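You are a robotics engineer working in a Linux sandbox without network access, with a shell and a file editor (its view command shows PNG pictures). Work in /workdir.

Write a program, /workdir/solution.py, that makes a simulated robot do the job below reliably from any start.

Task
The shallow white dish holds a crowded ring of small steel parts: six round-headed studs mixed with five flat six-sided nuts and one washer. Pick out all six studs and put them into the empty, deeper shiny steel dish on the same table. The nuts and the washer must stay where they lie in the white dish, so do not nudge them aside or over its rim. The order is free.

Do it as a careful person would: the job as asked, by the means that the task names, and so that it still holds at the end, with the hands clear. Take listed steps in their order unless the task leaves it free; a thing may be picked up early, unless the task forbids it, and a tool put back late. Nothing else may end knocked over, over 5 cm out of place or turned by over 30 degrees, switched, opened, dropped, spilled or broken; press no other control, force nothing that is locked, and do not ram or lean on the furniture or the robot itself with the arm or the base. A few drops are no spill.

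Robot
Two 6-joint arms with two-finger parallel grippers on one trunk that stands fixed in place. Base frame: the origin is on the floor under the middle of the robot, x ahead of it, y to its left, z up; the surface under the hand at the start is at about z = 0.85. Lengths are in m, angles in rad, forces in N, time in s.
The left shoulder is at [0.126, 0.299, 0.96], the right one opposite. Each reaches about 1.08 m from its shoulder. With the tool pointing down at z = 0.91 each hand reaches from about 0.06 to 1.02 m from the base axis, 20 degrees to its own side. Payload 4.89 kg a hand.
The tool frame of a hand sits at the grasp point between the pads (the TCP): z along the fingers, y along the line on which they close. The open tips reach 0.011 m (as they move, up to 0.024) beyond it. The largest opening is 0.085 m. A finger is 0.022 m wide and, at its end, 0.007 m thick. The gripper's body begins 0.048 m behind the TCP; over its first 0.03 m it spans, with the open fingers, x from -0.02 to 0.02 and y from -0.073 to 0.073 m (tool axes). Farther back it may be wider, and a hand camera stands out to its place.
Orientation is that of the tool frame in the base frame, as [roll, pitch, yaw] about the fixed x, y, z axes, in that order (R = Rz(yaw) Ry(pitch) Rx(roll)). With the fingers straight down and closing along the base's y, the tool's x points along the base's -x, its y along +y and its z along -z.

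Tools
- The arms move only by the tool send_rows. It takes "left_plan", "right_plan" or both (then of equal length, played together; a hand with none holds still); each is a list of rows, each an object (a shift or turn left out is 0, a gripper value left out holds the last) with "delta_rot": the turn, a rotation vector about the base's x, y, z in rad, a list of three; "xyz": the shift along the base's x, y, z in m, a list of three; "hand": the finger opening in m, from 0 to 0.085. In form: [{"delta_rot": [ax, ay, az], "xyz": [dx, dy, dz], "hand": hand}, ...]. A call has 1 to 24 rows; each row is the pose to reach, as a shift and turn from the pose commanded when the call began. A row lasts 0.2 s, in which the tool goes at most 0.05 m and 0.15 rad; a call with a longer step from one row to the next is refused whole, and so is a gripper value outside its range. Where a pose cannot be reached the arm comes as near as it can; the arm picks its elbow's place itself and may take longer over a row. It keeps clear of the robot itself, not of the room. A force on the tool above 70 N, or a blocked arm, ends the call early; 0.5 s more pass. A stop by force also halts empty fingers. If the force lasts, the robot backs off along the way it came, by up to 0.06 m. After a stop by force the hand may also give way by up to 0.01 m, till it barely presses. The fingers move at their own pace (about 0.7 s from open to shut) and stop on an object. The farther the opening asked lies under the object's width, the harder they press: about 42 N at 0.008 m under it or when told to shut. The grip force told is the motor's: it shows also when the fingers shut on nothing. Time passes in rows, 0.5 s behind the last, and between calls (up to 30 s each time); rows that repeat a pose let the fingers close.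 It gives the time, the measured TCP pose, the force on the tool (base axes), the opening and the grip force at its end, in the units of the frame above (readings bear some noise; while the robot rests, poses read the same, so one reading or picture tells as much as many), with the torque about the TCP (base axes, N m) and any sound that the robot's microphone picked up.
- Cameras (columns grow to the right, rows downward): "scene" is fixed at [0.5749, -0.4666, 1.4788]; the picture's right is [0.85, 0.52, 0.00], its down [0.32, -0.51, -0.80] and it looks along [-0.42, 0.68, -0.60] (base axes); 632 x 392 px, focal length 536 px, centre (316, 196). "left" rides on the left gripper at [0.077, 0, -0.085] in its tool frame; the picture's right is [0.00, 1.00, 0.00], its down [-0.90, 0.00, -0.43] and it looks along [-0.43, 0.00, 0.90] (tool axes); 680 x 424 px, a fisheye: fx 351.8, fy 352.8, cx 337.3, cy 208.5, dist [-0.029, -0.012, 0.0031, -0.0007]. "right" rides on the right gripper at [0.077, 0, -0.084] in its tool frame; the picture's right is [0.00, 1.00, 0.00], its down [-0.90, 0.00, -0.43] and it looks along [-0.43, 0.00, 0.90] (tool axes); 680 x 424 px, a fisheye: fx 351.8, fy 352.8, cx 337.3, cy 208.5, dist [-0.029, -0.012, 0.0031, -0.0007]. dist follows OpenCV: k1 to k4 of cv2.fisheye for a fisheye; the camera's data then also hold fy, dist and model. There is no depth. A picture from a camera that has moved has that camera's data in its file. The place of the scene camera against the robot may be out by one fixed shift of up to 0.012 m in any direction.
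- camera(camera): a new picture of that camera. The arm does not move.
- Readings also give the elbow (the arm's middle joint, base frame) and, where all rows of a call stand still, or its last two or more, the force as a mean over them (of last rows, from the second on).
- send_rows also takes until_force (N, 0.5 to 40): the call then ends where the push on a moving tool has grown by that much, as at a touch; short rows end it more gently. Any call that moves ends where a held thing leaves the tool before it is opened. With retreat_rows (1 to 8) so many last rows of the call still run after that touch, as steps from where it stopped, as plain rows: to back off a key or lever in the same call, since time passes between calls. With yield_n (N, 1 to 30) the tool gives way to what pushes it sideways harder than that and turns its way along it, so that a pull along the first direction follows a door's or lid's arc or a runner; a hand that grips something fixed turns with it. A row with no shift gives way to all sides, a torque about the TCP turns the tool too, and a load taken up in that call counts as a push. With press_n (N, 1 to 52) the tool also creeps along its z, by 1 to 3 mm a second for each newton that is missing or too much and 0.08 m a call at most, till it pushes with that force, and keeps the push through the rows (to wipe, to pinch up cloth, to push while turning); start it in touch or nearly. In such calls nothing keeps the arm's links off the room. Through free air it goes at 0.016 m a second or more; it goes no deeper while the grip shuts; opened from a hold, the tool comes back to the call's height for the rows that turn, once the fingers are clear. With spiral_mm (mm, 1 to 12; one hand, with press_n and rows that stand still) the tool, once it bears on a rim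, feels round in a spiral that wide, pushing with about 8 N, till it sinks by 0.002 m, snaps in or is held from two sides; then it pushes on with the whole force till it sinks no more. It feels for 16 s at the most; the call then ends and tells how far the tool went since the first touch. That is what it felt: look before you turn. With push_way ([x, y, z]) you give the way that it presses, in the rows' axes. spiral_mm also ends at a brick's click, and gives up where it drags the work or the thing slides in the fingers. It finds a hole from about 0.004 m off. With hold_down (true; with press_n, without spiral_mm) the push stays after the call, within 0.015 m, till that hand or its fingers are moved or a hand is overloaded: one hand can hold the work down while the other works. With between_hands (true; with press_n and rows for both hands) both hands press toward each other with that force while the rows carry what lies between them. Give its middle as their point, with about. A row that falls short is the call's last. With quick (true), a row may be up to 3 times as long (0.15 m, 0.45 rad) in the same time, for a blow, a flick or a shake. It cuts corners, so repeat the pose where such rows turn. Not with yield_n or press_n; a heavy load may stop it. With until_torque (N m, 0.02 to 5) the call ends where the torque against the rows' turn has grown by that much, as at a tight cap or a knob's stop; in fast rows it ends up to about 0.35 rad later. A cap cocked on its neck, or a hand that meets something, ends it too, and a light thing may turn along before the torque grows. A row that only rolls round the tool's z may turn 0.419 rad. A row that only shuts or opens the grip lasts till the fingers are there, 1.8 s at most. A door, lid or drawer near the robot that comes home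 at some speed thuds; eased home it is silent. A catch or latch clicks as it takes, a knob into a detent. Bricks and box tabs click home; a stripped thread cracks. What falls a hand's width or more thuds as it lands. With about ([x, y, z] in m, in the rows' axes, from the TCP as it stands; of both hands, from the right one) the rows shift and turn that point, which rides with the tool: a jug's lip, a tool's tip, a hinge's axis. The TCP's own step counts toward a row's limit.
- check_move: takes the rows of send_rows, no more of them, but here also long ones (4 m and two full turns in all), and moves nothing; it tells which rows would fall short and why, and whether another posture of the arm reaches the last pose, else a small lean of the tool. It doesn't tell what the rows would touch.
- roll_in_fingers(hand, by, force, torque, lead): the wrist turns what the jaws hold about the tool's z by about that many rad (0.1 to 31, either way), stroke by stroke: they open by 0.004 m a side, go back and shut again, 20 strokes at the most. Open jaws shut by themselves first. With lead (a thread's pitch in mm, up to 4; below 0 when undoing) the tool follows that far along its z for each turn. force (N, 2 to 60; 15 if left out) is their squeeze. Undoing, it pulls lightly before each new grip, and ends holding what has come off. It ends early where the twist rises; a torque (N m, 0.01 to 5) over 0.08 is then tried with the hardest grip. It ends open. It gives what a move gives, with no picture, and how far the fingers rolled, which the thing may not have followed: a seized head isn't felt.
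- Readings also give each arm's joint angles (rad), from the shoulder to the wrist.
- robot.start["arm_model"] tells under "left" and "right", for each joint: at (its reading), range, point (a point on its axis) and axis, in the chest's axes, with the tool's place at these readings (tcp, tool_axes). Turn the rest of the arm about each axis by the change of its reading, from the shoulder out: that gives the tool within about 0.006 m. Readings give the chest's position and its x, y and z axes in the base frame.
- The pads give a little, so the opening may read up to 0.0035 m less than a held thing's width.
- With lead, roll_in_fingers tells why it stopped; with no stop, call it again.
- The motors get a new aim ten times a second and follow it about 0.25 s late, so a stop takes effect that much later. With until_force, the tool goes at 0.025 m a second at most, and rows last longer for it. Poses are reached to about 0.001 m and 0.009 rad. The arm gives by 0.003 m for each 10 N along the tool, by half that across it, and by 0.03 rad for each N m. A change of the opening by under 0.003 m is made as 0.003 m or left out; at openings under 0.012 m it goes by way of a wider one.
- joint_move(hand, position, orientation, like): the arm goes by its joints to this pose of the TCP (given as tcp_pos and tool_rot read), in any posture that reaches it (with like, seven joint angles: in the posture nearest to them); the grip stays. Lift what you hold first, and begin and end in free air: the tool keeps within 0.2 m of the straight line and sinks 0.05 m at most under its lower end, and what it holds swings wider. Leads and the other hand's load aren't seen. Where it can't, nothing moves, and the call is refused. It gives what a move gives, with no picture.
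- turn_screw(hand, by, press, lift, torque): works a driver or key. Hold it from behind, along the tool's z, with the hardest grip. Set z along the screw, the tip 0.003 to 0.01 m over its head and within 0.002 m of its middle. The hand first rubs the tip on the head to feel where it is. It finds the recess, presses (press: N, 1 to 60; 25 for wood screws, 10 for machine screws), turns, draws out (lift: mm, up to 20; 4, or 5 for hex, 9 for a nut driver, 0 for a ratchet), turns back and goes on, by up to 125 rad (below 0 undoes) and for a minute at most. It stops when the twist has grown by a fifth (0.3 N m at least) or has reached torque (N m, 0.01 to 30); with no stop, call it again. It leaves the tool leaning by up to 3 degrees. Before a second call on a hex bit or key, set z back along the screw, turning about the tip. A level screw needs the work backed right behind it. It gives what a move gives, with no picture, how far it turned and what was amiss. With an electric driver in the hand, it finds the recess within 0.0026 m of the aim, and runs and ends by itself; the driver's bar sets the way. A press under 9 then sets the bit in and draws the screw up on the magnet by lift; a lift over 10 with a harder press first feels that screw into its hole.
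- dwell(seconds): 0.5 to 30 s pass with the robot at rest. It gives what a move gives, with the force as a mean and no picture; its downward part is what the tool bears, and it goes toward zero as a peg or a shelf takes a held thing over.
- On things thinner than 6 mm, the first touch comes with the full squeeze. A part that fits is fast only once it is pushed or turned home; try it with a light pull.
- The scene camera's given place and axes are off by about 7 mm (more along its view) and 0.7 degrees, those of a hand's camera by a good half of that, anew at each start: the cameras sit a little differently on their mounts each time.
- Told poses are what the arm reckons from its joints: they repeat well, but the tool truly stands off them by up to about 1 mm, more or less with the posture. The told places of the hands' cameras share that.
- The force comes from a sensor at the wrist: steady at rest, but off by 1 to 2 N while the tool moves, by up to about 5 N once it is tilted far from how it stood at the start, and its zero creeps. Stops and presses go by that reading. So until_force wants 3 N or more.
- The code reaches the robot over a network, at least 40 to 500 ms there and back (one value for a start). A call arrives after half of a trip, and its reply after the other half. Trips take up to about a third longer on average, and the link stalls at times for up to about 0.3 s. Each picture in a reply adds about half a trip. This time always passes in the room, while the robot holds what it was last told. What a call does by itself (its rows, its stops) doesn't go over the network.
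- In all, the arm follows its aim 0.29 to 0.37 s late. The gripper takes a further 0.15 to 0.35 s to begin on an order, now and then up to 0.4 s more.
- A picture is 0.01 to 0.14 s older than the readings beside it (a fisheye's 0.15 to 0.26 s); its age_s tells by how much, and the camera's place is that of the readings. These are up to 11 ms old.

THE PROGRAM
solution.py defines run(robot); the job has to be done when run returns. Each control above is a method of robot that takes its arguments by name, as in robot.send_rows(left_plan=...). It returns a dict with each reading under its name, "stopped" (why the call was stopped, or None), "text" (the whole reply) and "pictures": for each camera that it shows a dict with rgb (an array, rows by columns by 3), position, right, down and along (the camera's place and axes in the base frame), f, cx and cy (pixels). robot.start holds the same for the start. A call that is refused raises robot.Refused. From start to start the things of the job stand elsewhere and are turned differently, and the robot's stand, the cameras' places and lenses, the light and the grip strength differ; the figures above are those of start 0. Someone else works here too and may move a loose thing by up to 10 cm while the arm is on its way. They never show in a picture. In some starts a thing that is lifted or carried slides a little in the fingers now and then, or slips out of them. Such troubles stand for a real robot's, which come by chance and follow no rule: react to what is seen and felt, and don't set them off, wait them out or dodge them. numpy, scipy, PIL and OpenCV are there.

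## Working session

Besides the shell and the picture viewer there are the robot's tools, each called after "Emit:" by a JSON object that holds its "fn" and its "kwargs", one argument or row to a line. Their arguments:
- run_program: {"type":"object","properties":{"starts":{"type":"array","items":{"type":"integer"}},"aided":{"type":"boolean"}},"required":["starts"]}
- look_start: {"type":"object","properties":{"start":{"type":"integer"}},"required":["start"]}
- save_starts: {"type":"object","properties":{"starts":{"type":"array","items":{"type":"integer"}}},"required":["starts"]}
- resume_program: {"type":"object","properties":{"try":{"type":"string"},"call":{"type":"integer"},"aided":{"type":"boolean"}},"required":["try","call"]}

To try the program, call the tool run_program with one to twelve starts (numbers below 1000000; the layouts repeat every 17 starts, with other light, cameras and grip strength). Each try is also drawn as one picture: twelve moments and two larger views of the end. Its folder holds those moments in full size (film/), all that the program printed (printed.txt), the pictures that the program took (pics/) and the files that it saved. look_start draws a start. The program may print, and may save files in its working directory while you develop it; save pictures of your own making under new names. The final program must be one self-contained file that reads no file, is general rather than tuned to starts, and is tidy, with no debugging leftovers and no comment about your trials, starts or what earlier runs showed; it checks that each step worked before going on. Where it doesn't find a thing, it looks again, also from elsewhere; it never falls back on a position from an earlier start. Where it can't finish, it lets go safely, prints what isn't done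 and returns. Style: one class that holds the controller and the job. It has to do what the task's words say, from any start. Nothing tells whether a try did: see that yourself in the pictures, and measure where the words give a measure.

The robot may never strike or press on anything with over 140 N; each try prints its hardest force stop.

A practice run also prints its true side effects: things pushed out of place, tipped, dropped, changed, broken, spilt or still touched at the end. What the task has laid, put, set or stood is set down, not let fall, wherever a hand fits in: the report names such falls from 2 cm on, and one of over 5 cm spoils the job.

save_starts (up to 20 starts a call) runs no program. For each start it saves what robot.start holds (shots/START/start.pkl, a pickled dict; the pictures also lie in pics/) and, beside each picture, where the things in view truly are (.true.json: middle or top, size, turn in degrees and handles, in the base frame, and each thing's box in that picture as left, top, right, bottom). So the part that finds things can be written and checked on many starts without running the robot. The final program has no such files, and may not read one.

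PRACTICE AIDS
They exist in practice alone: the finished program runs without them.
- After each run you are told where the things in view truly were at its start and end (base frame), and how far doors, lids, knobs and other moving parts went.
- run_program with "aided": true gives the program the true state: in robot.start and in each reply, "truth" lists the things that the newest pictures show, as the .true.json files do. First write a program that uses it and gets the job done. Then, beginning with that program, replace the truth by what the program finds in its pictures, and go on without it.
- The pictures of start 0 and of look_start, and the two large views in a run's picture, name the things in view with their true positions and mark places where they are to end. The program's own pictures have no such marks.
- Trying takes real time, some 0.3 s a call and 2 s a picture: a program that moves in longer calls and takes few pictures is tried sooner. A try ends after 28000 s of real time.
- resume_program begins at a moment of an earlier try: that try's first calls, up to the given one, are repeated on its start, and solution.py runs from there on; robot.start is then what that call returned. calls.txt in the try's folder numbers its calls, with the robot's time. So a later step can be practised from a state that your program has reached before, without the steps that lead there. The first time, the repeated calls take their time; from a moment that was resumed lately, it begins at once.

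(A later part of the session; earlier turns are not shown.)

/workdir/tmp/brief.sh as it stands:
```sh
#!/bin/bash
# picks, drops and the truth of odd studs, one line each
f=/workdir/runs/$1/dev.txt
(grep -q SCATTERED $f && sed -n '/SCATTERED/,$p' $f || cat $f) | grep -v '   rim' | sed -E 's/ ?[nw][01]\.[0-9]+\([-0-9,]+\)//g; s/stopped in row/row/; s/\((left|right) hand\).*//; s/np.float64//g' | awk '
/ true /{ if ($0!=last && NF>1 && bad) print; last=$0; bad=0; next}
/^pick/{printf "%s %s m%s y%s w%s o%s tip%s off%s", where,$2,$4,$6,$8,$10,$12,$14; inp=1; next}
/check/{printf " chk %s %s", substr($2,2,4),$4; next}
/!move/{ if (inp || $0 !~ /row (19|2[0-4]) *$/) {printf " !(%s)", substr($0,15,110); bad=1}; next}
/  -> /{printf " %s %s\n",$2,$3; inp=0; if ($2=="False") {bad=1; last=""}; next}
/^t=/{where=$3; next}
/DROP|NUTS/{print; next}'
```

Emit:
{"fn": "run_program", "kwargs": {
  "starts": [5,12,13,14,15,16],
  "aided": true
}}

```text
start 5: the program ran to its end; ended at 969 s after 400 calls; force stops 0; side effects: none; picture: runs/011_start5/film.png
truly, at the start (base frame, m): steel stud middle [0.38, 0.207, 0.864], turned -90.0 degrees; stud dish middle [0.445, -0.069, 0.871], turned -83.0 degrees; steel stud middle [0.43, 0.236, 0.864], turned -90.0 degrees; steel stud middle [0.43, 0.294, 0.864], turned -90.0 degrees; spare stud middle [0.38, 0.323, 0.864], turned -90.0 degrees; spare stud middle [0.33, 0.294, 0.864], turned -90.0 degrees; spare stud middle [0.33, 0.236, 0.864], turned -90.0 degrees; nut middle [0.409, 0.215, 0.858], turned -90.0 degrees; nut middle [0.438, 0.265, 0.858], turned -90.0 degrees; nut middle [0.409, 0.315, 0.858], turned -90.0 degrees; nut middle [0.351, 0.315, 0.858], turned -90.0 degrees; nut middle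 [0.322, 0.265, 0.858], turned -90.0 degrees; washer middle [0.351, 0.215, 0.855], turned -90.0 degrees; weighing dish middle [0.38, 0.265, 0.861], turned -90.0 degrees; round part middle [0.349, 0.741, 0.884], turned -150.0 degrees; round part middle [0.516, 0.741, 0.884], turned -160.0 degrees
truly, at the end (base frame, m): steel stud middle [0.43, -0.068, 0.87], turned -105.0 degrees; stud dish middle [0.445, -0.069, 0.871], turned -83.0 degrees; steel stud middle [0.439, -0.096, 0.874], turned -149.0 degrees; steel stud middle [0.466, -0.048, 0.874], turned -81.0 degrees; spare stud middle [0.465, -0.09, 0.874], turned -45.0 degrees; spare stud middle [0.43, -0.025, 0.874], turned -81.0 degrees; spare stud middle [0.482, -0.069, 0.874], turned -36.0 degrees; nut middle [0.409, 0.215, 0.858], turned -90.0 degrees; nut middle [0.438, 0.265, 0.858], turned -90.0 degrees; nut middle [0.409, 0.315, 0.858], turned -90.0 degrees; nut middle [0.351, 0.315, 0.858], turned -90.0 degrees; nut middle [0.322, 0.265, 0.858], turned -90.0 degrees; washer middle [0.351, 0.215, 0.855], turned -90.0 degrees; weighing dish middle [0.38, 0.265, 0.861], turned -90.0 degrees; bezel ring middle [0.772, 0.312, 0.961], turned -90.0 degrees
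truly, parts that move: gauge button slides from 0 (shut) to 4 (open) mm: -0 at the start, -0 to -0 on the way, -0 at the end; fourth chain link turns from -4 (shut) to 46 (open) degrees: 45.6 at the start, 45.6 to 45.6 on the way, 45.6 at the end; third chain link turns from -4 (shut) to 46 (open) degrees: 44.4 at the start, 44.4 to 44.4 on the way, 44.4 at the end; first chain link turns from -4 (shut) to 46 (open) degrees: 1.5 at the start, 1.5 to 1.5 on the way, 1.5 at the end; ninth chain link turns from -4 (shut) to 46 (open) degrees: 0 at the start, 0 to 0 on the way, 0 at the end; eighth chain link turns from -4 (shut) to 46 (open) degrees: 0 at the start, 0 to 0 on the way, 0 at the end; tenth chain link turns from -4 (shut) to 46 (open) degrees: 0 at the start, 0 to 0 on the way, 0 at the end; second chain link turns from -4 (shut) to 46 (open) degrees: -1.7 at the start, -1.7 to -1.7 on the way, -1.7 at the end
All 6 studs are in the steel dish.

start 12: the program ran to its end; ended at 853 s after 335 calls; force stops 0; side effects: none; picture: runs/011_start12/film.png
truly, at the start (base frame, m): steel stud middle [0.324, 0.092, 0.864], turned -90.0 degrees; stud dish middle [0.375, -0.053, 0.871], turned 175.0 degrees; steel stud middle [0.374, 0.121, 0.864], turned -90.0 degrees; steel stud middle [0.374, 0.179, 0.864], turned -90.0 degrees; spare stud middle [0.324, 0.208, 0.864], turned -90.0 degrees; spare stud middle [0.274, 0.179, 0.864], turned -90.0 degrees; spare stud middle [0.274, 0.121, 0.864], turned -90.0 degrees; nut middle [0.353, 0.1, 0.858], turned -90.0 degrees; nut middle [0.382, 0.15, 0.858], turned -90.0 degrees; nut middle [0.353, 0.2, 0.858], turned -90.0 degrees; nut middle [0.295, 0.2, 0.858], turned -90.0 degrees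; nut middle [0.266, 0.15, 0.858], turned -90.0 degrees; washer middle [0.295, 0.1, 0.855], turned -90.0 degrees; first chain link middle [0.774, -0.015, 0.933], turned to 1.5 degrees (shut -4.0, open 46.0); second chain link middle [0.774, 0.015, 0.933], turned to -1.7 degrees (shut -4.0, open 46.0); weighing dish middle [0.324, 0.15, 0.861], turned -90.0 degrees
truly, at the end (base frame, m): steel stud middle [0.356, -0.044, 0.874], turned -55.0 degrees; stud dish middle [0.375, -0.053, 0.871], turned 175.0 degrees; steel stud middle [0.384, -0.035, 0.874], turned -145.0 degrees; steel stud middle [0.37, -0.08, 0.874], turned -40.0 degrees; spare stud middle [0.327, -0.035, 0.87], turned -87.0 degrees; spare stud middle [0.411, -0.053, 0.874], turned -149.0 degrees; spare stud middle [0.397, -0.073, 0.874], turned 9.0 degrees; nut middle [0.353, 0.1, 0.858], turned -90.0 degrees; nut middle [0.382, 0.15, 0.858], turned -90.0 degrees; nut middle [0.353, 0.2, 0.858], turned -90.0 degrees; nut middle [0.295, 0.2, 0.858], turned -90.0 degrees; nut middle [0.266, 0.15, 0.858], turned -90.0 degrees; washer middle [0.295, 0.1, 0.855], turned -90.0 degrees; weighing dish middle [0.324, 0.15, 0.861], turned -90.0 degrees
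truly, parts that move: first chain link turns from -4 (shut) to 46 (open) degrees: 1.5 at the start, 1.5 to 1.5 on the way, 1.5 at the end; second chain link turns from -4 (shut) to 46 (open) degrees: -1.7 at the start, -1.7 to -1.7 on the way, -1.7 at the end; gauge button slides from 0 (shut) to 4 (open) mm: -0 at the start, -0 to -0 on the way, -0 at the end; left cupboard door turns from 0 (shut) to 110 (open) degrees: 0 at the start, 0 to 0 on the way, 0 at the end; eighth chain link turns from -4 (shut) to 46 (open) degrees: 0 at the start, 0 to 0 on the way, 0 at the end; ninth chain link turns from -4 (shut) to 46 (open) degrees: 0 at the start, 0 to 0 on the way, 0 at the end; fourth chain link turns from -4 (shut) to 46 (open) degrees: 45.6 at the start, 45.6 to 45.6 on the way, 45.6 at the end; third chain link turns from -4 (shut) to 46 (open) degrees: 44.4 at the start, 44.4 to 44.4 on the way, 44.4 at the end
All 6 studs are in the steel dish.

start 13: the program ran to its end; ended at 1221 s after 458 calls; force stops 0; side effects: none; picture: runs/011_start13/film.png
truly, at the start (base frame, m): steel stud middle [0.38, 0.183, 0.864], turned -90.0 degrees; stud dish middle [0.294, -0.227, 0.871], turned -167.0 degrees; steel stud middle [0.43, 0.212, 0.864], turned -90.0 degrees; steel stud middle [0.43, 0.27, 0.864], turned -90.0 degrees; spare stud middle [0.38, 0.299, 0.864], turned -90.0 degrees; spare stud middle [0.33, 0.27, 0.864], turned -90.0 degrees; spare stud middle [0.33, 0.212, 0.864], turned -90.0 degrees; nut middle [0.409, 0.191, 0.858], turned -90.0 degrees; nut middle [0.438, 0.241, 0.858], turned -90.0 degrees; nut middle [0.409, 0.291, 0.858], turned -90.0 degrees; nut middle [0.351, 0.291, 0.858], turned -90.0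 degrees; nut middle [0.322, 0.241, 0.858], turned -90.0 degrees; washer middle [0.351, 0.191, 0.855], turned -90.0 degrees; second chain link middle [0.774, -0.035, 0.933], turned to -1.7 degrees (shut -4.0, open 46.0); third chain link middle [0.774, -0.009, 0.923], turned to 44.4 degrees (shut -4.0, open 46.0); first chain link middle [0.774, -0.065, 0.933], turned to 1.5 degrees (shut -4.0, open 46.0)
truly, at the end (base frame, m): steel stud middle [0.258, -0.228, 0.874], turned -49.0 degrees; stud dish middle [0.294, -0.227, 0.871], turned -167.0 degrees; steel stud middle [0.305, -0.256, 0.874], turned -149.0 degrees; steel stud middle [0.287, -0.22, 0.874], turned -32.0 degrees; spare stud middle [0.28, -0.255, 0.874], turned -10.0 degrees; spare stud middle [0.331, -0.228, 0.874], turned -149.0 degrees; spare stud middle [0.315, -0.207, 0.874], turned -77.0 degrees; nut middle [0.409, 0.191, 0.858], turned -90.0 degrees; nut middle [0.438, 0.241, 0.858], turned -90.0 degrees; nut middle [0.409, 0.291, 0.858], turned -90.0 degrees; nut middle [0.351, 0.291, 0.858], turned -90.0 degrees; nut middle [0.322, 0.241, 0.858], turned -90.0 degrees; washer middle [0.351, 0.191, 0.855], turned -90.0 degrees; weighing dish middle [0.38, 0.241, 0.861], turned -90.0 degrees; bezel ring middle [0.772, 0.262, 0.961], turned -90.0 degrees
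truly, parts that move: second chain link turns from -4 (shut) to 46 (open) degrees: -1.7 at the start, -1.7 to -1.7 on the way, -1.7 at the end; third chain link turns from -4 (shut) to 46 (open) degrees: 44.4 at the start, 44.4 to 44.4 on the way, 44.4 at the end; first chain link turns from -4 (shut) to 46 (open) degrees: 1.5 at the start, 1.5 to 1.5 on the way, 1.5 at the end; eleventh chain link turns from -4 (shut) to 46 (open) degrees: -0 at the start, -0 to -0 on the way, -0 at the end; fourth chain link turns from -4 (shut) to 46 (open) degrees: 45.6 at the start, 45.6 to 45.6 on the way, 45.6 at the end; fifth chain link turns from -4 (shut) to 46 (open) degrees: 45.6 at the start, 45.6 to 45.6 on the way, 45.6 at the end; top machine drawer slides from 0 (shut) to 400 (open) mm: 0 at the start, 0 to 0 on the way, 0 at the end; seventh chain link turns from -4 (shut) to 46 (open) degrees: -0 at the start, -0 to -0 on the way, -0 at the end
All 6 studs are in the steel dish.

start 14: the program ran to its end; ended at 965 s after 386 calls; force stops 0; side effects: none; picture: runs/011_start14/film.png
truly, at the start (base frame, m): steel stud middle [0.428, 0.042, 0.864], turned -90.0 degrees; stud dish middle [0.339, -0.126, 0.871], turned 98.0 degrees; steel stud middle [0.478, 0.071, 0.864], turned -90.0 degrees; steel stud middle [0.478, 0.129, 0.864], turned -90.0 degrees; spare stud middle [0.428, 0.158, 0.864], turned -90.0 degrees; spare stud middle [0.378, 0.129, 0.864], turned -90.0 degrees; spare stud middle [0.378, 0.071, 0.864], turned -90.0 degrees; nut middle [0.457, 0.05, 0.858], turned -90.0 degrees; nut middle [0.486, 0.1, 0.858], turned -90.0 degrees; nut middle [0.457, 0.15, 0.858], turned -90.0 degrees; nut middle [0.399, 0.15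, 0.858], turned -90.0 degrees; nut middle [0.37, 0.1, 0.858], turned -90.0 degrees; washer middle [0.399, 0.05, 0.855], turned -90.0 degrees; first chain link middle [0.774, -0.065, 0.933], turned to 1.5 degrees (shut -4.0, open 46.0); second chain link middle [0.774, -0.035, 0.933], turned to -1.7 degrees (shut -4.0, open 46.0); third chain link middle [0.774, -0.009, 0.923], turned to 44.4 degrees (shut -4.0, open 46.0)
truly, at the end (base frame, m): steel stud middle [0.327, -0.114, 0.87], turned 63.0 degrees; stud dish middle [0.339, -0.126, 0.871], turned 99.0 degrees; steel stud middle [0.352, -0.103, 0.874], turned -149.0 degrees; steel stud middle [0.324, -0.151, 0.874], turned -70.0 degrees; spare stud middle [0.307, -0.134, 0.87], turned 0.0 degrees; spare stud middle [0.376, -0.127, 0.874], turned -149.0 degrees; spare stud middle [0.351, -0.151, 0.874], turned -35.0 degrees; nut middle [0.457, 0.05, 0.858], turned -90.0 degrees; nut middle [0.486, 0.1, 0.858], turned -90.0 degrees; nut middle [0.457, 0.15, 0.858], turned -90.0 degrees; nut middle [0.399, 0.15, 0.858], turned -90.0 degrees; nut middle [0.37, 0.1, 0.858], turned -90.0 degrees; washer middle [0.398, 0.05, 0.855], turned -89.0 degrees; weighing dish middle [0.428, 0.1, 0.861], turned -90.0 degrees; bezel ring middle [0.772, 0.262, 0.961], turned -90.0 degrees; sixth chain link middle [0.774, -0.035, 0.861], turned to 44.5 degrees (shut -4.0, open 46.0)
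truly, parts that move: first chain link turns from -4 (shut) to 46 (open) degrees: 1.5 at the start, 1.5 to 1.5 on the way, 1.5 at the end; second chain link turns from -4 (shut) to 46 (open) degrees: -1.7 at the start, -1.7 to -1.7 on the way, -1.7 at the end; third chain link turns from -4 (shut) to 46 (open) degrees: 44.4 at the start, 44.4 to 44.4 on the way, 44.4 at the end; left stake button slides from 0 (shut) to 4 (open) mm: -0 at the start, -0 to -0 on the way, -0 at the end; fourth chain link turns from -4 (shut) to 46 (open) degrees: 45.6 at the start, 45.6 to 45.6 on the way, 45.6 at the end; fifth chain link turns from -4 (shut) to 46 (open) degrees: 45.6 at the start, 45.6 to 45.6 on the way, 45.6 at the end; ninth chain link turns from -4 (shut) to 46 (open) degrees: 0 at the start, 0 to 0 on the way, 0 at the end; tenth chain link turns from -4 (shut) to 46 (open) degrees: 0 at the start, 0 to 0 on the way, 0 at the end
All 6 studs are in the steel dish.

start 15: the program ran to its end; ended at 938 s after 387 calls; force stops 0; side effects: none; picture: runs/011_start15/film.png
truly, at the start (base frame, m): steel stud middle [0.43, -0.047, 0.864], turned -90.0 degrees; stud dish middle [0.481, -0.266, 0.871], turned 131.0 degrees; steel stud middle [0.48, -0.018, 0.864], turned -90.0 degrees; steel stud middle [0.48, 0.04, 0.864], turned -90.0 degrees; spare stud middle [0.43, 0.069, 0.864], turned -90.0 degrees; spare stud middle [0.38, 0.04, 0.864], turned -90.0 degrees; spare stud middle [0.38, -0.018, 0.864], turned -90.0 degrees; nut middle [0.459, -0.039, 0.858], turned -90.0 degrees; nut middle [0.488, 0.011, 0.858], turned -90.0 degrees; nut middle [0.459, 0.061, 0.858], turned -90.0 degrees; nut middle [0.401, 0.061, 0.858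], turned -90.0 degrees; nut middle [0.372, 0.011, 0.858], turned -90.0 degrees; washer middle [0.401, -0.039, 0.855], turned -90.0 degrees; weighing dish middle [0.43, 0.011, 0.861], turned -90.0 degrees; bezel ring middle [0.822, 0.312, 0.961], turned -90.0 degrees; third chain link middle [0.824, 0.041, 0.923], turned to 44.4 degrees (shut -4.0, open 46.0)
truly, at the end (base frame, m): steel stud middle [0.485, -0.231, 0.87], turned 8.0 degrees; stud dish middle [0.481, -0.266, 0.871], turned 131.0 degrees; steel stud middle [0.464, -0.252, 0.87], turned 85.0 degrees; steel stud middle [0.466, -0.29, 0.874], turned -31.0 degrees; spare stud middle [0.491, -0.254, 0.874], turned -90.0 degrees; spare stud middle [0.493, -0.291, 0.874], turned -109.0 degrees; spare stud middle [0.517, -0.266, 0.874], turned -39.0 degrees; nut middle [0.459, -0.039, 0.858], turned -90.0 degrees; nut middle [0.488, 0.011, 0.858], turned -90.0 degrees; nut middle [0.459, 0.061, 0.858], turned -90.0 degrees; nut middle [0.401, 0.061, 0.858], turned -90.0 degrees; nut middle [0.372, 0.011, 0.858], turned -90.0 degrees; washer middle [0.401, -0.039, 0.855], turned -90.0 degrees; weighing dish middle [0.43, 0.011, 0.861], turned -90.0 degrees; second chain link middle [0.824, 0.015, 0.933], turned to -1.7 degrees (shut -4.0, open 46.0); first chain link middle [0.824, -0.015, 0.933], turned to 1.5 degrees (shut -4.0, open 46.0)
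truly, parts that move: third chain link turns from -4 (shut) to 46 (open) degrees: 44.4 at the start, 44.4 to 44.4 on the way, 44.4 at the end; last chain link turns from -4 (shut) to 46 (open) degrees: -0 at the start, -0 to -0 on the way, -0 at the end; twelfth chain link turns from -4 (shut) to 46 (open) degrees: -0 at the start, -0 to -0 on the way, -0 at the end; eleventh chain link turns from -4 (shut) to 46 (open) degrees: -0 at the start, -0 to -0 on the way, -0 at the end; second chain link turns from -4 (shut) to 46 (open) degrees: -1.7 at the start, -1.7 to -1.7 on the way, -1.7 at the end; first chain link turns from -4 (shut) to 46 (open) degrees: 1.5 at the start, 1.5 to 1.5 on the way, 1.5 at the end; seventh chain link turns from -4 (shut) to 46 (open) degrees: -0 at the start, -0 to -0 on the way, -0 at the end; eighth chain link turns from -4 (shut) to 46 (open) degrees: 0 at the start, 0 to 0 on the way, 0 at the end
All 6 studs are in the steel dish.

start 16: the program ran to its end; ended at 1184 s after 462 calls; force stops 0; side effects: none; picture: runs/011_start16/film.png
truly, at the start (base frame, m): steel stud middle [0.43, -0.096, 0.864], turned -90.0 degrees; stud dish middle [0.454, -0.494, 0.871], turned 64.0 degrees; steel stud middle [0.48, -0.067, 0.864], turned -90.0 degrees; steel stud middle [0.48, -0.009, 0.864], turned -90.0 degrees; spare stud middle [0.43, 0.02, 0.864], turned -90.0 degrees; spare stud middle [0.38, -0.009, 0.864], turned -90.0 degrees; spare stud middle [0.38, -0.067, 0.864], turned -90.0 degrees; nut middle [0.459, -0.088, 0.858], turned -90.0 degrees; nut middle [0.488, -0.038, 0.858], turned -90.0 degrees; nut middle [0.459, 0.012, 0.858], turned -90.0 degrees; nut middle [0.401, 0.012, 0.858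], turned -90.0 degrees; nut middle [0.372, -0.038, 0.858], turned -90.0 degrees; washer middle [0.401, -0.088, 0.855], turned -90.0 degrees; weighing dish middle [0.43, -0.038, 0.861], turned -90.0 degrees; last chain link middle [0.824, -0.245, 0.861], turned to -0.0 degrees (shut -4.0, open 46.0); twelfth chain link middle [0.824, -0.215, 0.861], turned to -0.0 degrees (shut -4.0, open 46.0)
truly, at the end (base frame, m): steel stud middle [0.439, -0.522, 0.87], turned -49.0 degrees; stud dish middle [0.454, -0.494, 0.871], turned 64.0 degrees; steel stud middle [0.476, -0.472, 0.874], turned 166.0 degrees; steel stud middle [0.45, -0.488, 0.874], turned -31.0 degrees; spare stud middle [0.474, -0.517, 0.874], turned -46.0 degrees; spare stud middle [0.49, -0.494, 0.874], turned -149.0 degrees; spare stud middle [0.434, -0.475, 0.874], turned -25.0 degrees; nut middle [0.459, -0.088, 0.858], turned -90.0 degrees; nut middle [0.488, -0.038, 0.858], turned -90.0 degrees; nut middle [0.459, 0.012, 0.858], turned -90.0 degrees; nut middle [0.401, 0.012, 0.858], turned -90.0 degrees; nut middle [0.372, -0.038, 0.858], turned -90.0 degrees; washer middle [0.401, -0.088, 0.855], turned -90.0 degrees; weighing dish middle [0.43, -0.038, 0.861], turned -90.0 degrees; second chain link middle [0.824, -0.035, 0.933], turned to -1.7 degrees (shut -4.0, open 46.0); first chain link middle [0.824, -0.065, 0.933], turned to 1.5 degrees (shut -4.0, open 46.0)
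truly, parts that move: last chain link turns from -4 (shut) to 46 (open) degrees: -0 at the start, -0 to -0 on the way, -0 at the end; twelfth chain link turns from -4 (shut) to 46 (open) degrees: -0 at the start, -0 to -0 on the way, -0 at the end; swing clamp turns from 0 (shut) to 90 (open) degrees: 0 at the start, 0 to 0 on the way, 0 at the end; first chain link turns from -4 (shut) to 46 (open) degrees: 1.5 at the start, 1.5 to 1.5 on the way, 1.5 at the end; second chain link turns from -4 (shut) to 46 (open) degrees: -1.7 at the start, -1.7 to -1.7 on the way, -1.7 at the end; third chain link turns from -4 (shut) to 46 (open) degrees: 44.4 at the start, 44.4 to 44.4 on the way, 44.4 at the end; fifth chain link turns from -4 (shut) to 46 (open) degrees: 45.6 at the start, 45.6 to 45.6 on the way, 45.6 at the end; fourth chain link turns from -4 (shut) to 46 (open) degrees: 45.6 at the start, 45.6 to 45.6 on the way, 45.6 at the end
All 6 studs are in the steel dish.
```

```bash
cd /workdir; for r in 5 12 13 14 15 16; do echo "== $r"; bash tmp/brief.sh 011_start$r | grep -v 'True 0.01[34]' | grep -v DROP | grep -v '^ *true' | cut -c1-200 | head -14; done; awk '{ if (length($0)>120) print FILENAME": "FNR": "length($0) }' src/final.py; python -m pyflakes src/final.py 2>&1 | head; wc -l src/final.py
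```

```text
== 5
== 12
== 13
== 14
table L0.52(379,0) m5.8 y75 w21.1 o33.1 tip2.5 off7.1 chk 0.57 0.9 True 0.0195
== 15
white L0.56(471,-21) m3.4 y30 w20.7 o25.7 tip2.5 off7.6 chk 0.57 0.6 True 0.0199
== 16
python3.13: No module named pyflakes
847 src/final.py
```

```bash
cd /workdir; sed -n '1,66p;/^# Room for the fingers/,$p' src/final.py
```

```text
"""Move the six studs from the white dish into the steel dish, leaving nuts and washer alone.

The parts are found by matching their outlines to hand-camera pictures from several sides.
Each stud is gripped where the fingers keep clear of its neighbours, and is set down by touch.
"""

import heapq
import itertools
from collections import namedtuple
from functools import partial

import cv2
import numpy as np
from numpy.lib.stride_tricks import sliding_window_view
from scipy.ndimage import map_coordinates
from scipy.optimize import least_squares, minimize
from scipy.spatial.transform import Rotation

Dish = namedtuple("Dish", "name rim_radius rim_z floor_radius floor_z")
# A stud's point is the middle of its head, and its axis runs from foot to head.
Part = namedtuple("Part", "kind point axis score", defaults=[0.0])
Outline = namedtuple("Outline", "offsets tangents layers weights")
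View = namedtuple("View", "picture grey free eye axes")
EdgeMap = namedtuple("EdgeMap", "eye low z cell layers seen")
Grasp = namedtuple("Grasp", "merit stud floor_z point yaw width opening")

UP = np.array([0.0, 0.0, 1.0])
SIDES = {"left": 1, "right": -1}
EDGE, SHEEN = 0, 1  # the layers of an edge map

# The bench and the things on it.
TABLE_Z = 0.85
BENCH_LOW, BENCH_HIGH = np.array([0.2, -0.62]), np.array([0.56, 0.48])  # the free strip of the table
WHITE = Dish("white dish", 0.0948, 0.8725, 0.085, 0.854)
STEEL = Dish("steel dish", 0.076, 0.892, 0.058, 0.864)
STUDS = 6
HEAD_RADIUS, HEAD_THICKNESS, CHAMFER, RECESS_RADIUS = 0.00675, 0.005, 0.0011, 0.00175
SHANK_RADIUS, SHANK_LENGTH = 0.004, 0.0145
FOOT = HEAD_THICKNESS / 2 + SHANK_LENGTH  # from the head's middle to the shank's end
LYING_PITCH = np.arctan2(HEAD_RADIUS - SHANK_RADIUS, SHANK_LENGTH)
STUD_WIDTHS = np.array([0.008, 0.0138, 0.0198])  # as the fingers read them: shank, head and length
NUT_RADIUS, NUT_HOLE, NUT_HEIGHT = 0.0095, 0.004, 0.008
WASHER_RADIUS, WASHER_HOLE, WASHER_HEIGHT = 0.012, 0.00625, 0.0025

# The gripper.
TIP, TIP_WIDE_OPEN = 0.0235, 0.011  # how far the fingertips reach beyond the TCP
FINGER_WIDTH, FINGER_THICKNESS = 0.022, 0.0075
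WIDE_OPEN, EMPTY = 0.085, 0.003
RELEASE = 0.009  # how much the fingers open to let go
TOUCH = 4.0  # N
MOUNT_PLAY = np.array([0.003, 0.003, 0.006, 0.004, 0.004, 0.003])  # a camera's usual shift and turn

# Heights and ways.
HOVER_Z, OVERVIEW_Z, TRAVEL_Z = 0.932, 1.12, 1.22
CARRY_Z = STEEL.rim_z + 0.012  # of a carried stud's lowest point
STEP, CARRY_STEP, TURN_STEP = 0.04, 0.015, 0.145  # in one row
REACH_ACROSS = 0.35  # how far a hand can work on the other hand's side
PARKING = [(0.36, 0.55), (0.15, 0.83), (-0.1, 0.87)]  # of the left hand; mirrored for the right
LOOKOUTS = [(0.38, 0.45), (0.38, 0.22)]
CALIBRATION_VIEWS = [(OVERVIEW_Z, 0.0), (1.0, 1.2), (1.0, -1.2), (1.0, 0.0)]  # height, yaw
FIRST_LOOK = [(0.985, yaw) for yaw in (0.9, -0.9, 0.0)]
SECOND_LOOK = [(0.995, yaw) for yaw in (-1.3, -0.45, 1.3, 0.45)]

# Scores of a match, and patience.
FAINT, LIKELY, CLEAR = 0.22, 0.27, 0.35
TABLE_SEARCHES = [(FIRST_LOOK, CLEAR), (SECOND_LOOK, LIKELY), (FIRST_LOOK, LIKELY)]
# Room for the fingers

def clearance(centres, yaw, inner, outer, tip_z, obstacles):
    """For each centre, how far the fingers keep from the discs that reach up to their tips.

    Each finger fills the room from inner to outer along the closing line.
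    """
    discs = obstacles[obstacles[:, 3] > tip_z - 0.0008]
    flare = 0.5 * np.maximum(discs[:, 3] - tip_z - 0.012, 0.0)  # the fingers thicken upward
    along, across = np.moveaxis(np.abs((discs[:, :2] - centres[:, None]) @ finger_axes(yaw).T), -1, 0)
    beyond = np.array([along - FINGER_WIDTH / 2, np.maximum(across - outer - flare, inner - across)])
    apart = np.linalg.norm(np.maximum(beyond, 0.0), axis=0) + np.minimum(beyond.max(axis=0), 0.0)
    return (apart - discs[:, 2]).min(axis=1, initial=1.0)


def tip_levels(stud, floor_z):
    """Heights of the fingertips that suit a stud, each with a cost: deep grips hold best."""
    over_floor, over_washer, over_nuts = floor_z + np.array([0.0025, 0.0035, 0.0105])
    if stud.axis[2] < -0.99:
        return [(over_nuts, 0.0)]
    levels = [(over_floor, 0.0), (over_washer, 0.002)]
    return levels + [(over_nuts, 0.0025)] if stud.point[2] > over_nuts + 0.002 else levels


def holds(stud):
    """What the pads may close on, the whole stud or its shank: a middle, the discs taken and left out, a cost."""
    discs = footprint(stud)
    yield stud.point, discs, discs[:0], 0.0
    if is_lying(stud):
        yield stud.point - 0.014 * stud.axis, discs[3:], discs[:3], 0.003


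def safety(room):
    """The worth of room beside a finger; the first millimetres count most."""
    return np.interp(room, [-0.02, 0.0015, 0.0045, 0.01], [-0.06, 0.0045, 0.0075, 0.008])


def grasps(stud, floor_z, obstacles):
    """Ways to grip a stud. The merit is the room for the fingers, less costs for a poorer hold."""
    obstacles = obstacles[np.linalg.norm(obstacles[:, :2] - stud.point[:2], axis=1) < 0.07]
    balance = stud.point - 0.006 * stud.axis
    for (middle, taken, left_out, hold_cost), yaw in itertools.product(holds(stud), np.radians(range(-90, 90, 5))):
        along, closing = finger_axes(yaw)
        endwise = abs(closing @ unit(stud.axis[:2])) if is_lying(stud) else 0.0
        if endwise > 0.3 and (endwise < 0.98 or len(left_out)):
            continue
        across = taken[:, :2] @ closing
        low, high = (across - taken[:, 2]).min(), (across + taken[:, 2]).max()
        width, others = high - low, np.vstack([obstacles, left_out])
        centres = np.outer(middle[:2] @ along + np.linspace(-0.008, 0.008, 17), along) + (low + high) / 2 * closing
        skew_cost = 0.003 * endwise if endwise < 0.5 else 0.0025 + 0.05 * (1 - endwise)
        costs = hold_cost + skew_cost + 0.2 * np.abs((centres - balance[:2]) @ along)
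        for (tip_z, level_cost), gap in itertools.product(tip_levels(stud, floor_z), (0.0015, 0.0025, 0.004, 0.006)):
            # Only in a tight place may a narrower neighbour come between the pads as well.
            alone, shared = (clearance(centres, yaw, inner, width / 2 + gap + FINGER_THICKNESS, tip_z, others)
                             for inner in (-np.inf, width / 2))
            room = np.maximum(alone, np.minimum(shared, shared / 2))
            merits = safety(np.minimum(room, gap)) + 0.1 * (safety(room) + safety(gap)) - costs - level_cost
            best = merits.argmax()
            if room[best] > -0.003:
                point = np.array([*centres[best], tip_z + TIP])
                yield Grasp(merits[best], stud, floor_z, point, yaw, width, width + 2 * gap)


def free_spot(grasp, xy, obstacles):
    """The TCP's point and yaw for setting a held stud down in the steel dish, filling its far side first."""
    own = footprint(grasp.stud)
    along = np.abs((own[:, :2] - grasp.point[:2]) @ finger_axes(grasp.yaw)[0]) + own[:, 2]
    overhang = max(along.max() - FINGER_WIDTH / 2, 0.0)
    outer = (grasp.width + RELEASE) / 2 + FINGER_THICKNESS
    z = grasp.point[2] - grasp.floor_z + STEEL.floor_z
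    centres = grid(xy - 0.036, xy + 0.039, 0.003).reshape(-1, 2)
    centres = centres[np.linalg.norm(centres - xy, axis=1) < 0.038]
    yaws = np.radians([0, 45, -45, 90])
    room = np.array([clearance(centres, yaw, -np.inf, outer, z - TIP, obstacles) for yaw in yaws]) - overhang
    merits = np.minimum(room, 0.008) + 0.02 * centres[:, 0] - 0.0003 * np.abs(yaws)[:, None]
    turn, place = np.unravel_index(merits.argmax(), merits.shape)
    return np.array([*centres[place], z]), yaws[turn]


class StudSorter:
    """Drives the robot through the job."""

    def __init__(self, robot):
        self.robot = robot
        self.reading = robot.start
        self.hand = None  # the one that works
        self.mount = np.zeros(6)  # the correction of its camera
        self.places = {}  # dish: where its middle was last seen
        self.stored = []  # the studs last seen in the steel dish
        self.lifted = 0
        self.held = None  # the grasp, while a stud is in the fingers
        self.slips = []  # where studs slipped out of the fingers
        self.failed = []  # the grasps that came to nothing

    # The job

    def run(self):
        try:
            self.find_dishes()
            self.choose_hand()
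            self.calibrate()
            self.move_studs()
        except (RuntimeError, self.robot.Refused) as trouble:
            print(f"Stopped early: {trouble}")
        try:
            self.withdraw()
        except (RuntimeError, self.robot.Refused) as trouble:
            print(f"The hand could not withdraw: {trouble}")
        if self.missing:
            print(f"Not done: {self.missing} of the {STUDS} studs not seen in the steel dish.")
        else:
            print(f"All {STUDS} studs are in the steel dish.")

    @property
    def missing(self):
        return STUDS - len(self.stored)

    def move_studs(self):
        """Clear the white dish. While studs are missing, search it and the table from other sides."""
        for table_stations, least in TABLE_SEARCHES:
            for stations in (FIRST_LOOK, SECOND_LOOK):
                self.clear(partial(self.look_into, WHITE, stations), WHITE.floor_z, TRIES_IN_DISH)
                if not self.missing:
                    return
            self.count_stored()
            for xy in self.table_patches():
                if self.missing:
                    self.clear(partial(self.look_at_table, xy, table_stations, least), TABLE_Z, TRIES_ON_TABLE)

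    def clear(self, look, floor_z, tries):
        """Move studs from one place until a fresh look shows none that can be gripped."""
        while grasp := self.best_grasp(look(), floor_z, tries):
            if self.lifted + len(self.failed) >= MAX_PICKS:
                raise RuntimeError("too many picks came to nothing")
            if self.pick(grasp):
                self.deliver()
                self.count_stored()
            else:
                self.failed.append(grasp)

    def best_grasp(self, parts, floor_z, tries):
        """The safest grasp on any of the studs among these parts; None if there is none."""
        studs = [part for part in parts if part.kind == "stud"]
        studs = [stud for rank, stud in enumerate(studs) if rank < self.missing or stud.score >= CLEAR]
        others = [part for part in parts if part.kind != "stud"]
        walls = [wall(dish, xy) for dish, xy in self.places.items()]
        ranked = []
        for stud in studs:
            failed = self.failures(stud)
            if len(failed) >= tries:
                continue
            obstacles = np.vstack(walls + [footprint(part) for part in studs + others if part is not stud])
            for grasp in grasps(stud, floor_z, obstacles):
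                repeats = sum(abs(np.sin(grasp.yaw - old.yaw)) < 0.15 for old in failed)
                ranked.append((grasp.merit + 0.015 * stud.score - 0.004 * len(failed) - 0.002 * repeats, grasp))
        return max(ranked, key=lambda entry: entry[0])[1] if ranked else None

    def failures(self, stud):
        return [grasp for grasp in self.failed if distance(grasp.stud.point, stud.point) < 0.004]

    def pick(self, grasp):
        """Check that the stud is still there, and close the fingers on it. True if they hold it."""
        above = [*grasp.point[:2], HOVER_Z]
        self.grip(grasp.opening)
        if not self.move(above, grasp.yaw):
            return False
        stud = fit_part(part_maps([self.look()], grasp.stud.point[:2], 0.0, grasp.floor_z), grasp.stud)
        in_place = stud.score >= LIKELY and distance(stud.point, grasp.stud.point) < 0.0025
        if not in_place and not self.failures(grasp.stud):
            return False
        self.move(grasp.point, feel=True)
        if np.linalg.norm(self.position - grasp.point) < 0.002:
            self.grip(0.0)
            if self.opening < grasp.width + 0.002 and np.abs(STUD_WIDTHS - self.opening).min() < 0.0018:
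                self.held = grasp
                self.lifted += 1
                return True
            self.grip(grasp.opening)
        self.rise(HOVER_Z)
        return False

    def deliver(self):
        """Carry the held stud low over the rim and set it down in the steel dish, unless it slips out."""
        grasp = self.held
        height = grasp.point[2] - grasp.floor_z + CARRY_Z
        if not (self.carry([*grasp.point[:2], height]) and self.carry([*self.places[STEEL], height], 0.0)):
            return
        self.track(STEEL, self.look())
        obstacles = [wall(STEEL, self.places[STEEL])] + [footprint(stud) for stud in self.stored]
        for tries_left in (2, 1, 0):
            point, yaw = free_spot(grasp, self.places[STEEL], np.vstack(obstacles))
            if not self.carry([*point[:2], height], yaw):
                return
            self.move(point - 0.004 * UP, feel=True)
            if self.position[2] < point[2] + 0.012 or not tries_left:
                break
            obstacles.append([[*point[:2], 0.015, STEEL.floor_z + 0.02]])
            self.rise(height)
        self.release()

    def carry(self, point, yaw=None):
        """Move with a stud in the fingers. False if it was lost on the way."""
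        for _ in range(3):
            arrived = self.move(point, yaw)
            if self.opening < EMPTY:
                self.slips.append(self.position)
                self.release()
                return False
            if arrived:
                return True
        raise RuntimeError("the way with the stud is blocked or out of reach")

    def release(self):
        self.grip(self.held.width + RELEASE)
        self.held = None
        self.rise(HOVER_Z)

    def count_stored(self):
        """Count the studs in the steel dish, and look again if there are fewer than were lifted."""
        expected = min(self.lifted, STUDS)
        self.stored = self.look_into(STEEL, FIRST_LOOK)[:expected]
        if len(self.stored) < expected:
            self.stored = max(self.stored, self.look_into(STEEL, SECOND_LOOK)[:expected], key=len)

    def withdraw(self):
        """Put back a stud that is still held, and take the hand clear."""
        if self.held:
            self.rise(HOVER_Z + 0.006)
            self.move([*self.held.point[:2], self.position[2]], self.held.yaw)
            self.move(self.held.point, feel=True)
            self.release()
        if self.hand:
            self.rise(OVERVIEW_Z)

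    # Getting ready

    def find_dishes(self):
        """Find both dishes roughly with all cameras, moving the hands to other lookouts if need be."""
        pictures = self.reading["pictures"]
        for lookout in (None, *LOOKOUTS):
            if lookout:
                for hand, side in SIDES.items():
                    self.move([lookout[0], side * lookout[1], TRAVEL_Z], hand=hand)
                pictures = {camera: self.picture(camera) for camera in ("scene", *SIDES)}
            views = [make_view(picture, self.reading.get(f"{camera}_opening")) for camera, picture in pictures.items()]
            for dish in (WHITE, STEEL):
                xy, score = find_rim(views, dish, BENCH_LOW, BENCH_HIGH, 0.002)
                if score > 0.8:
                    self.places[dish] = xy
            if len(self.places) == 2:
                return
        raise RuntimeError("the two dishes were not found")

    def choose_hand(self):
        """Work with the hand on the dishes' side, and park the other out of its way."""
        on_the_left = self.places[WHITE][1] + self.places[STEEL][1] > -0.05
        hand, idle = ("left", "right") if on_the_left else ("right", "left")
        self.move([0.38, self.measured_pose(idle)[0][1], TRAVEL_Z], hand=idle)
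        for x, y in PARKING:
            self.move([x, SIDES[idle] * y, TRAVEL_Z], hand=idle)
        self.hand = hand

    def calibrate(self):
        """Find how the hand's camera sits on its mount, from the white dish's rim."""
        for _ in range(3):
            near = self.places[WHITE]
            mount, self.places[WHITE], misfit = fit_mount(self.survey(near, CALIBRATION_VIEWS), WHITE, near)
            if misfit < 0.0007 and distance(near, self.places[WHITE]) < 0.03:
                self.mount = mount
                return
        raise RuntimeError("the pictures of the white dish do not agree")

    # Looking

    def picture(self, camera):
        return self.robot.camera(camera=camera)["pictures"][camera]

    def look(self):
        return remounted(make_view(self.picture(self.hand), self.opening), self.mount)

    def survey(self, xy, stations):
        """Views of one place from several sides, with the fingers out of the way."""
        if self.opening < WIDE_OPEN - 0.003:
            self.grip(WIDE_OPEN)
        views = []
        for z, yaw in stations:
            self.move(np.array([*xy, z]) + 0.01 * heading(yaw), yaw)
            views.append(self.look())
        return views

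    def track(self, dish, view):
        """Find a dish anew near its last place: in this view, or else from higher up."""
        near = self.places[dish]
        for yaw in (None, 0.0, 1.2, -1.2):
            if yaw is not None:
                self.move([*near, OVERVIEW_Z], yaw)
                view = self.look()
            xy, score = find_rim([view], dish, near - 0.13, near + 0.13, 0.001)
            if score > LIKELY:
                self.places[dish] = xy
                return
        raise RuntimeError(f"the {dish.name} is no longer to be seen")

    def look_into(self, dish, stations):
        """The parts in a dish, the clearest first."""
        for _ in range(3):
            near = self.places[dish]
            views = self.survey(near, stations)
            self.track(dish, views[-1])
            if distance(near, self.places[dish]) < 0.02:
                break
        xy, reach = self.places[dish], dish.floor_radius - 0.003
        maps = part_maps(views, xy, reach, dish.floor_z)
        for edge_map in maps:
            erase(edge_map, circle(dish.floor_radius, dish.floor_z, 360)[0] + [*xy, 0.0])
        return find_parts(maps, xy, reach, resting_poses(dish.floor_z, dish is WHITE), FAINT)

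    def look_at_table(self, xy, stations, least):
        """The studs on the bare table round xy, the clearest first."""
        maps = part_maps(self.survey(xy, stations), xy, 0.08, TABLE_Z)
        return [stud for stud in find_parts(maps, xy, 0.08, resting_poses(TABLE_Z, False), least)
                if np.all((BENCH_LOW < stud.point[:2]) & (stud.point[:2] < BENCH_HIGH))
                and all(distance(stud.point, place) > dish.rim_radius for dish, place in self.places.items())]

    def table_patches(self):
        """Places from which to search the table round the dishes, beginning where studs slipped out."""
        def nearest(xy, places):
            return min(distance(xy, place) for place in places)

        patches = grid(BENCH_LOW + 0.07, BENCH_HIGH + 0.04, 0.11).reshape(-1, 2)
        patches = patches[SIDES[self.hand] * patches[:, 1] > -REACH_ACROSS]
        return sorted((xy for xy in patches if nearest(xy, self.places.values()) < 0.27),
                      key=lambda xy: nearest(xy, self.slips or [self.places[WHITE]]))

    # Moving

    def measured_pose(self, hand):
        return np.array(self.reading[f"{hand}_tcp_pos"]), Rotation.from_euler("xyz", self.reading[f"{hand}_tool_rot"])

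    @property
    def position(self):
        return self.measured_pose(self.hand)[0]

    @property
    def opening(self):
        return self.reading[f"{self.hand}_opening"]

    def grip(self, opening):
        self.reading = self.robot.send_rows(**{f"{self.hand}_plan": [{"hand": float(opening)}]})

    def move(self, point, yaw=None, hand=None, feel=False):
        """Go straight to a pose; with feel, slowly and only as far as a touch. True if it was reached."""
        hand, point = hand or self.hand, np.array(point, float)
        start, turned = self.measured_pose(hand)
        shift = point - start
        steps = np.linalg.norm(shift) / (CARRY_STEP if self.held else STEP)
        if steps > 22:
            return self.move(start + shift / 2, yaw, hand) and self.move(point, yaw, hand)
        orientation = turned if yaw is None else pointing_down(yaw)
        turn = (orientation * turned.inv()).as_rotvec()
        count = 22 if feel else int(np.ceil(max(steps, np.linalg.norm(turn) / TURN_STEP, 1)))
        rows = [{"xyz": (share * shift).tolist(), "delta_rot": (share * turn).tolist()}
                for share in np.minimum(np.arange(1, count + 3) / count, 1.0)]  # the last two let the arm settle
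        self.reading = self.robot.send_rows(**{f"{hand}_plan": rows}, **({"until_force": TOUCH} if feel else {}))
        end, turned = self.measured_pose(hand)
        return (not self.reading["stopped"] and np.linalg.norm(end - point) < 0.003
                and (turned * orientation.inv()).magnitude() < 0.04)

    def rise(self, z):
        """Go straight up to this height, unless the hand is above it."""
        for _ in range(3):
            if self.position[2] > z - 0.003 or self.move([*self.position[:2], z]):
                return
        raise RuntimeError("the hand cannot rise")


def run(robot):
    StudSorter(robot).run()
```

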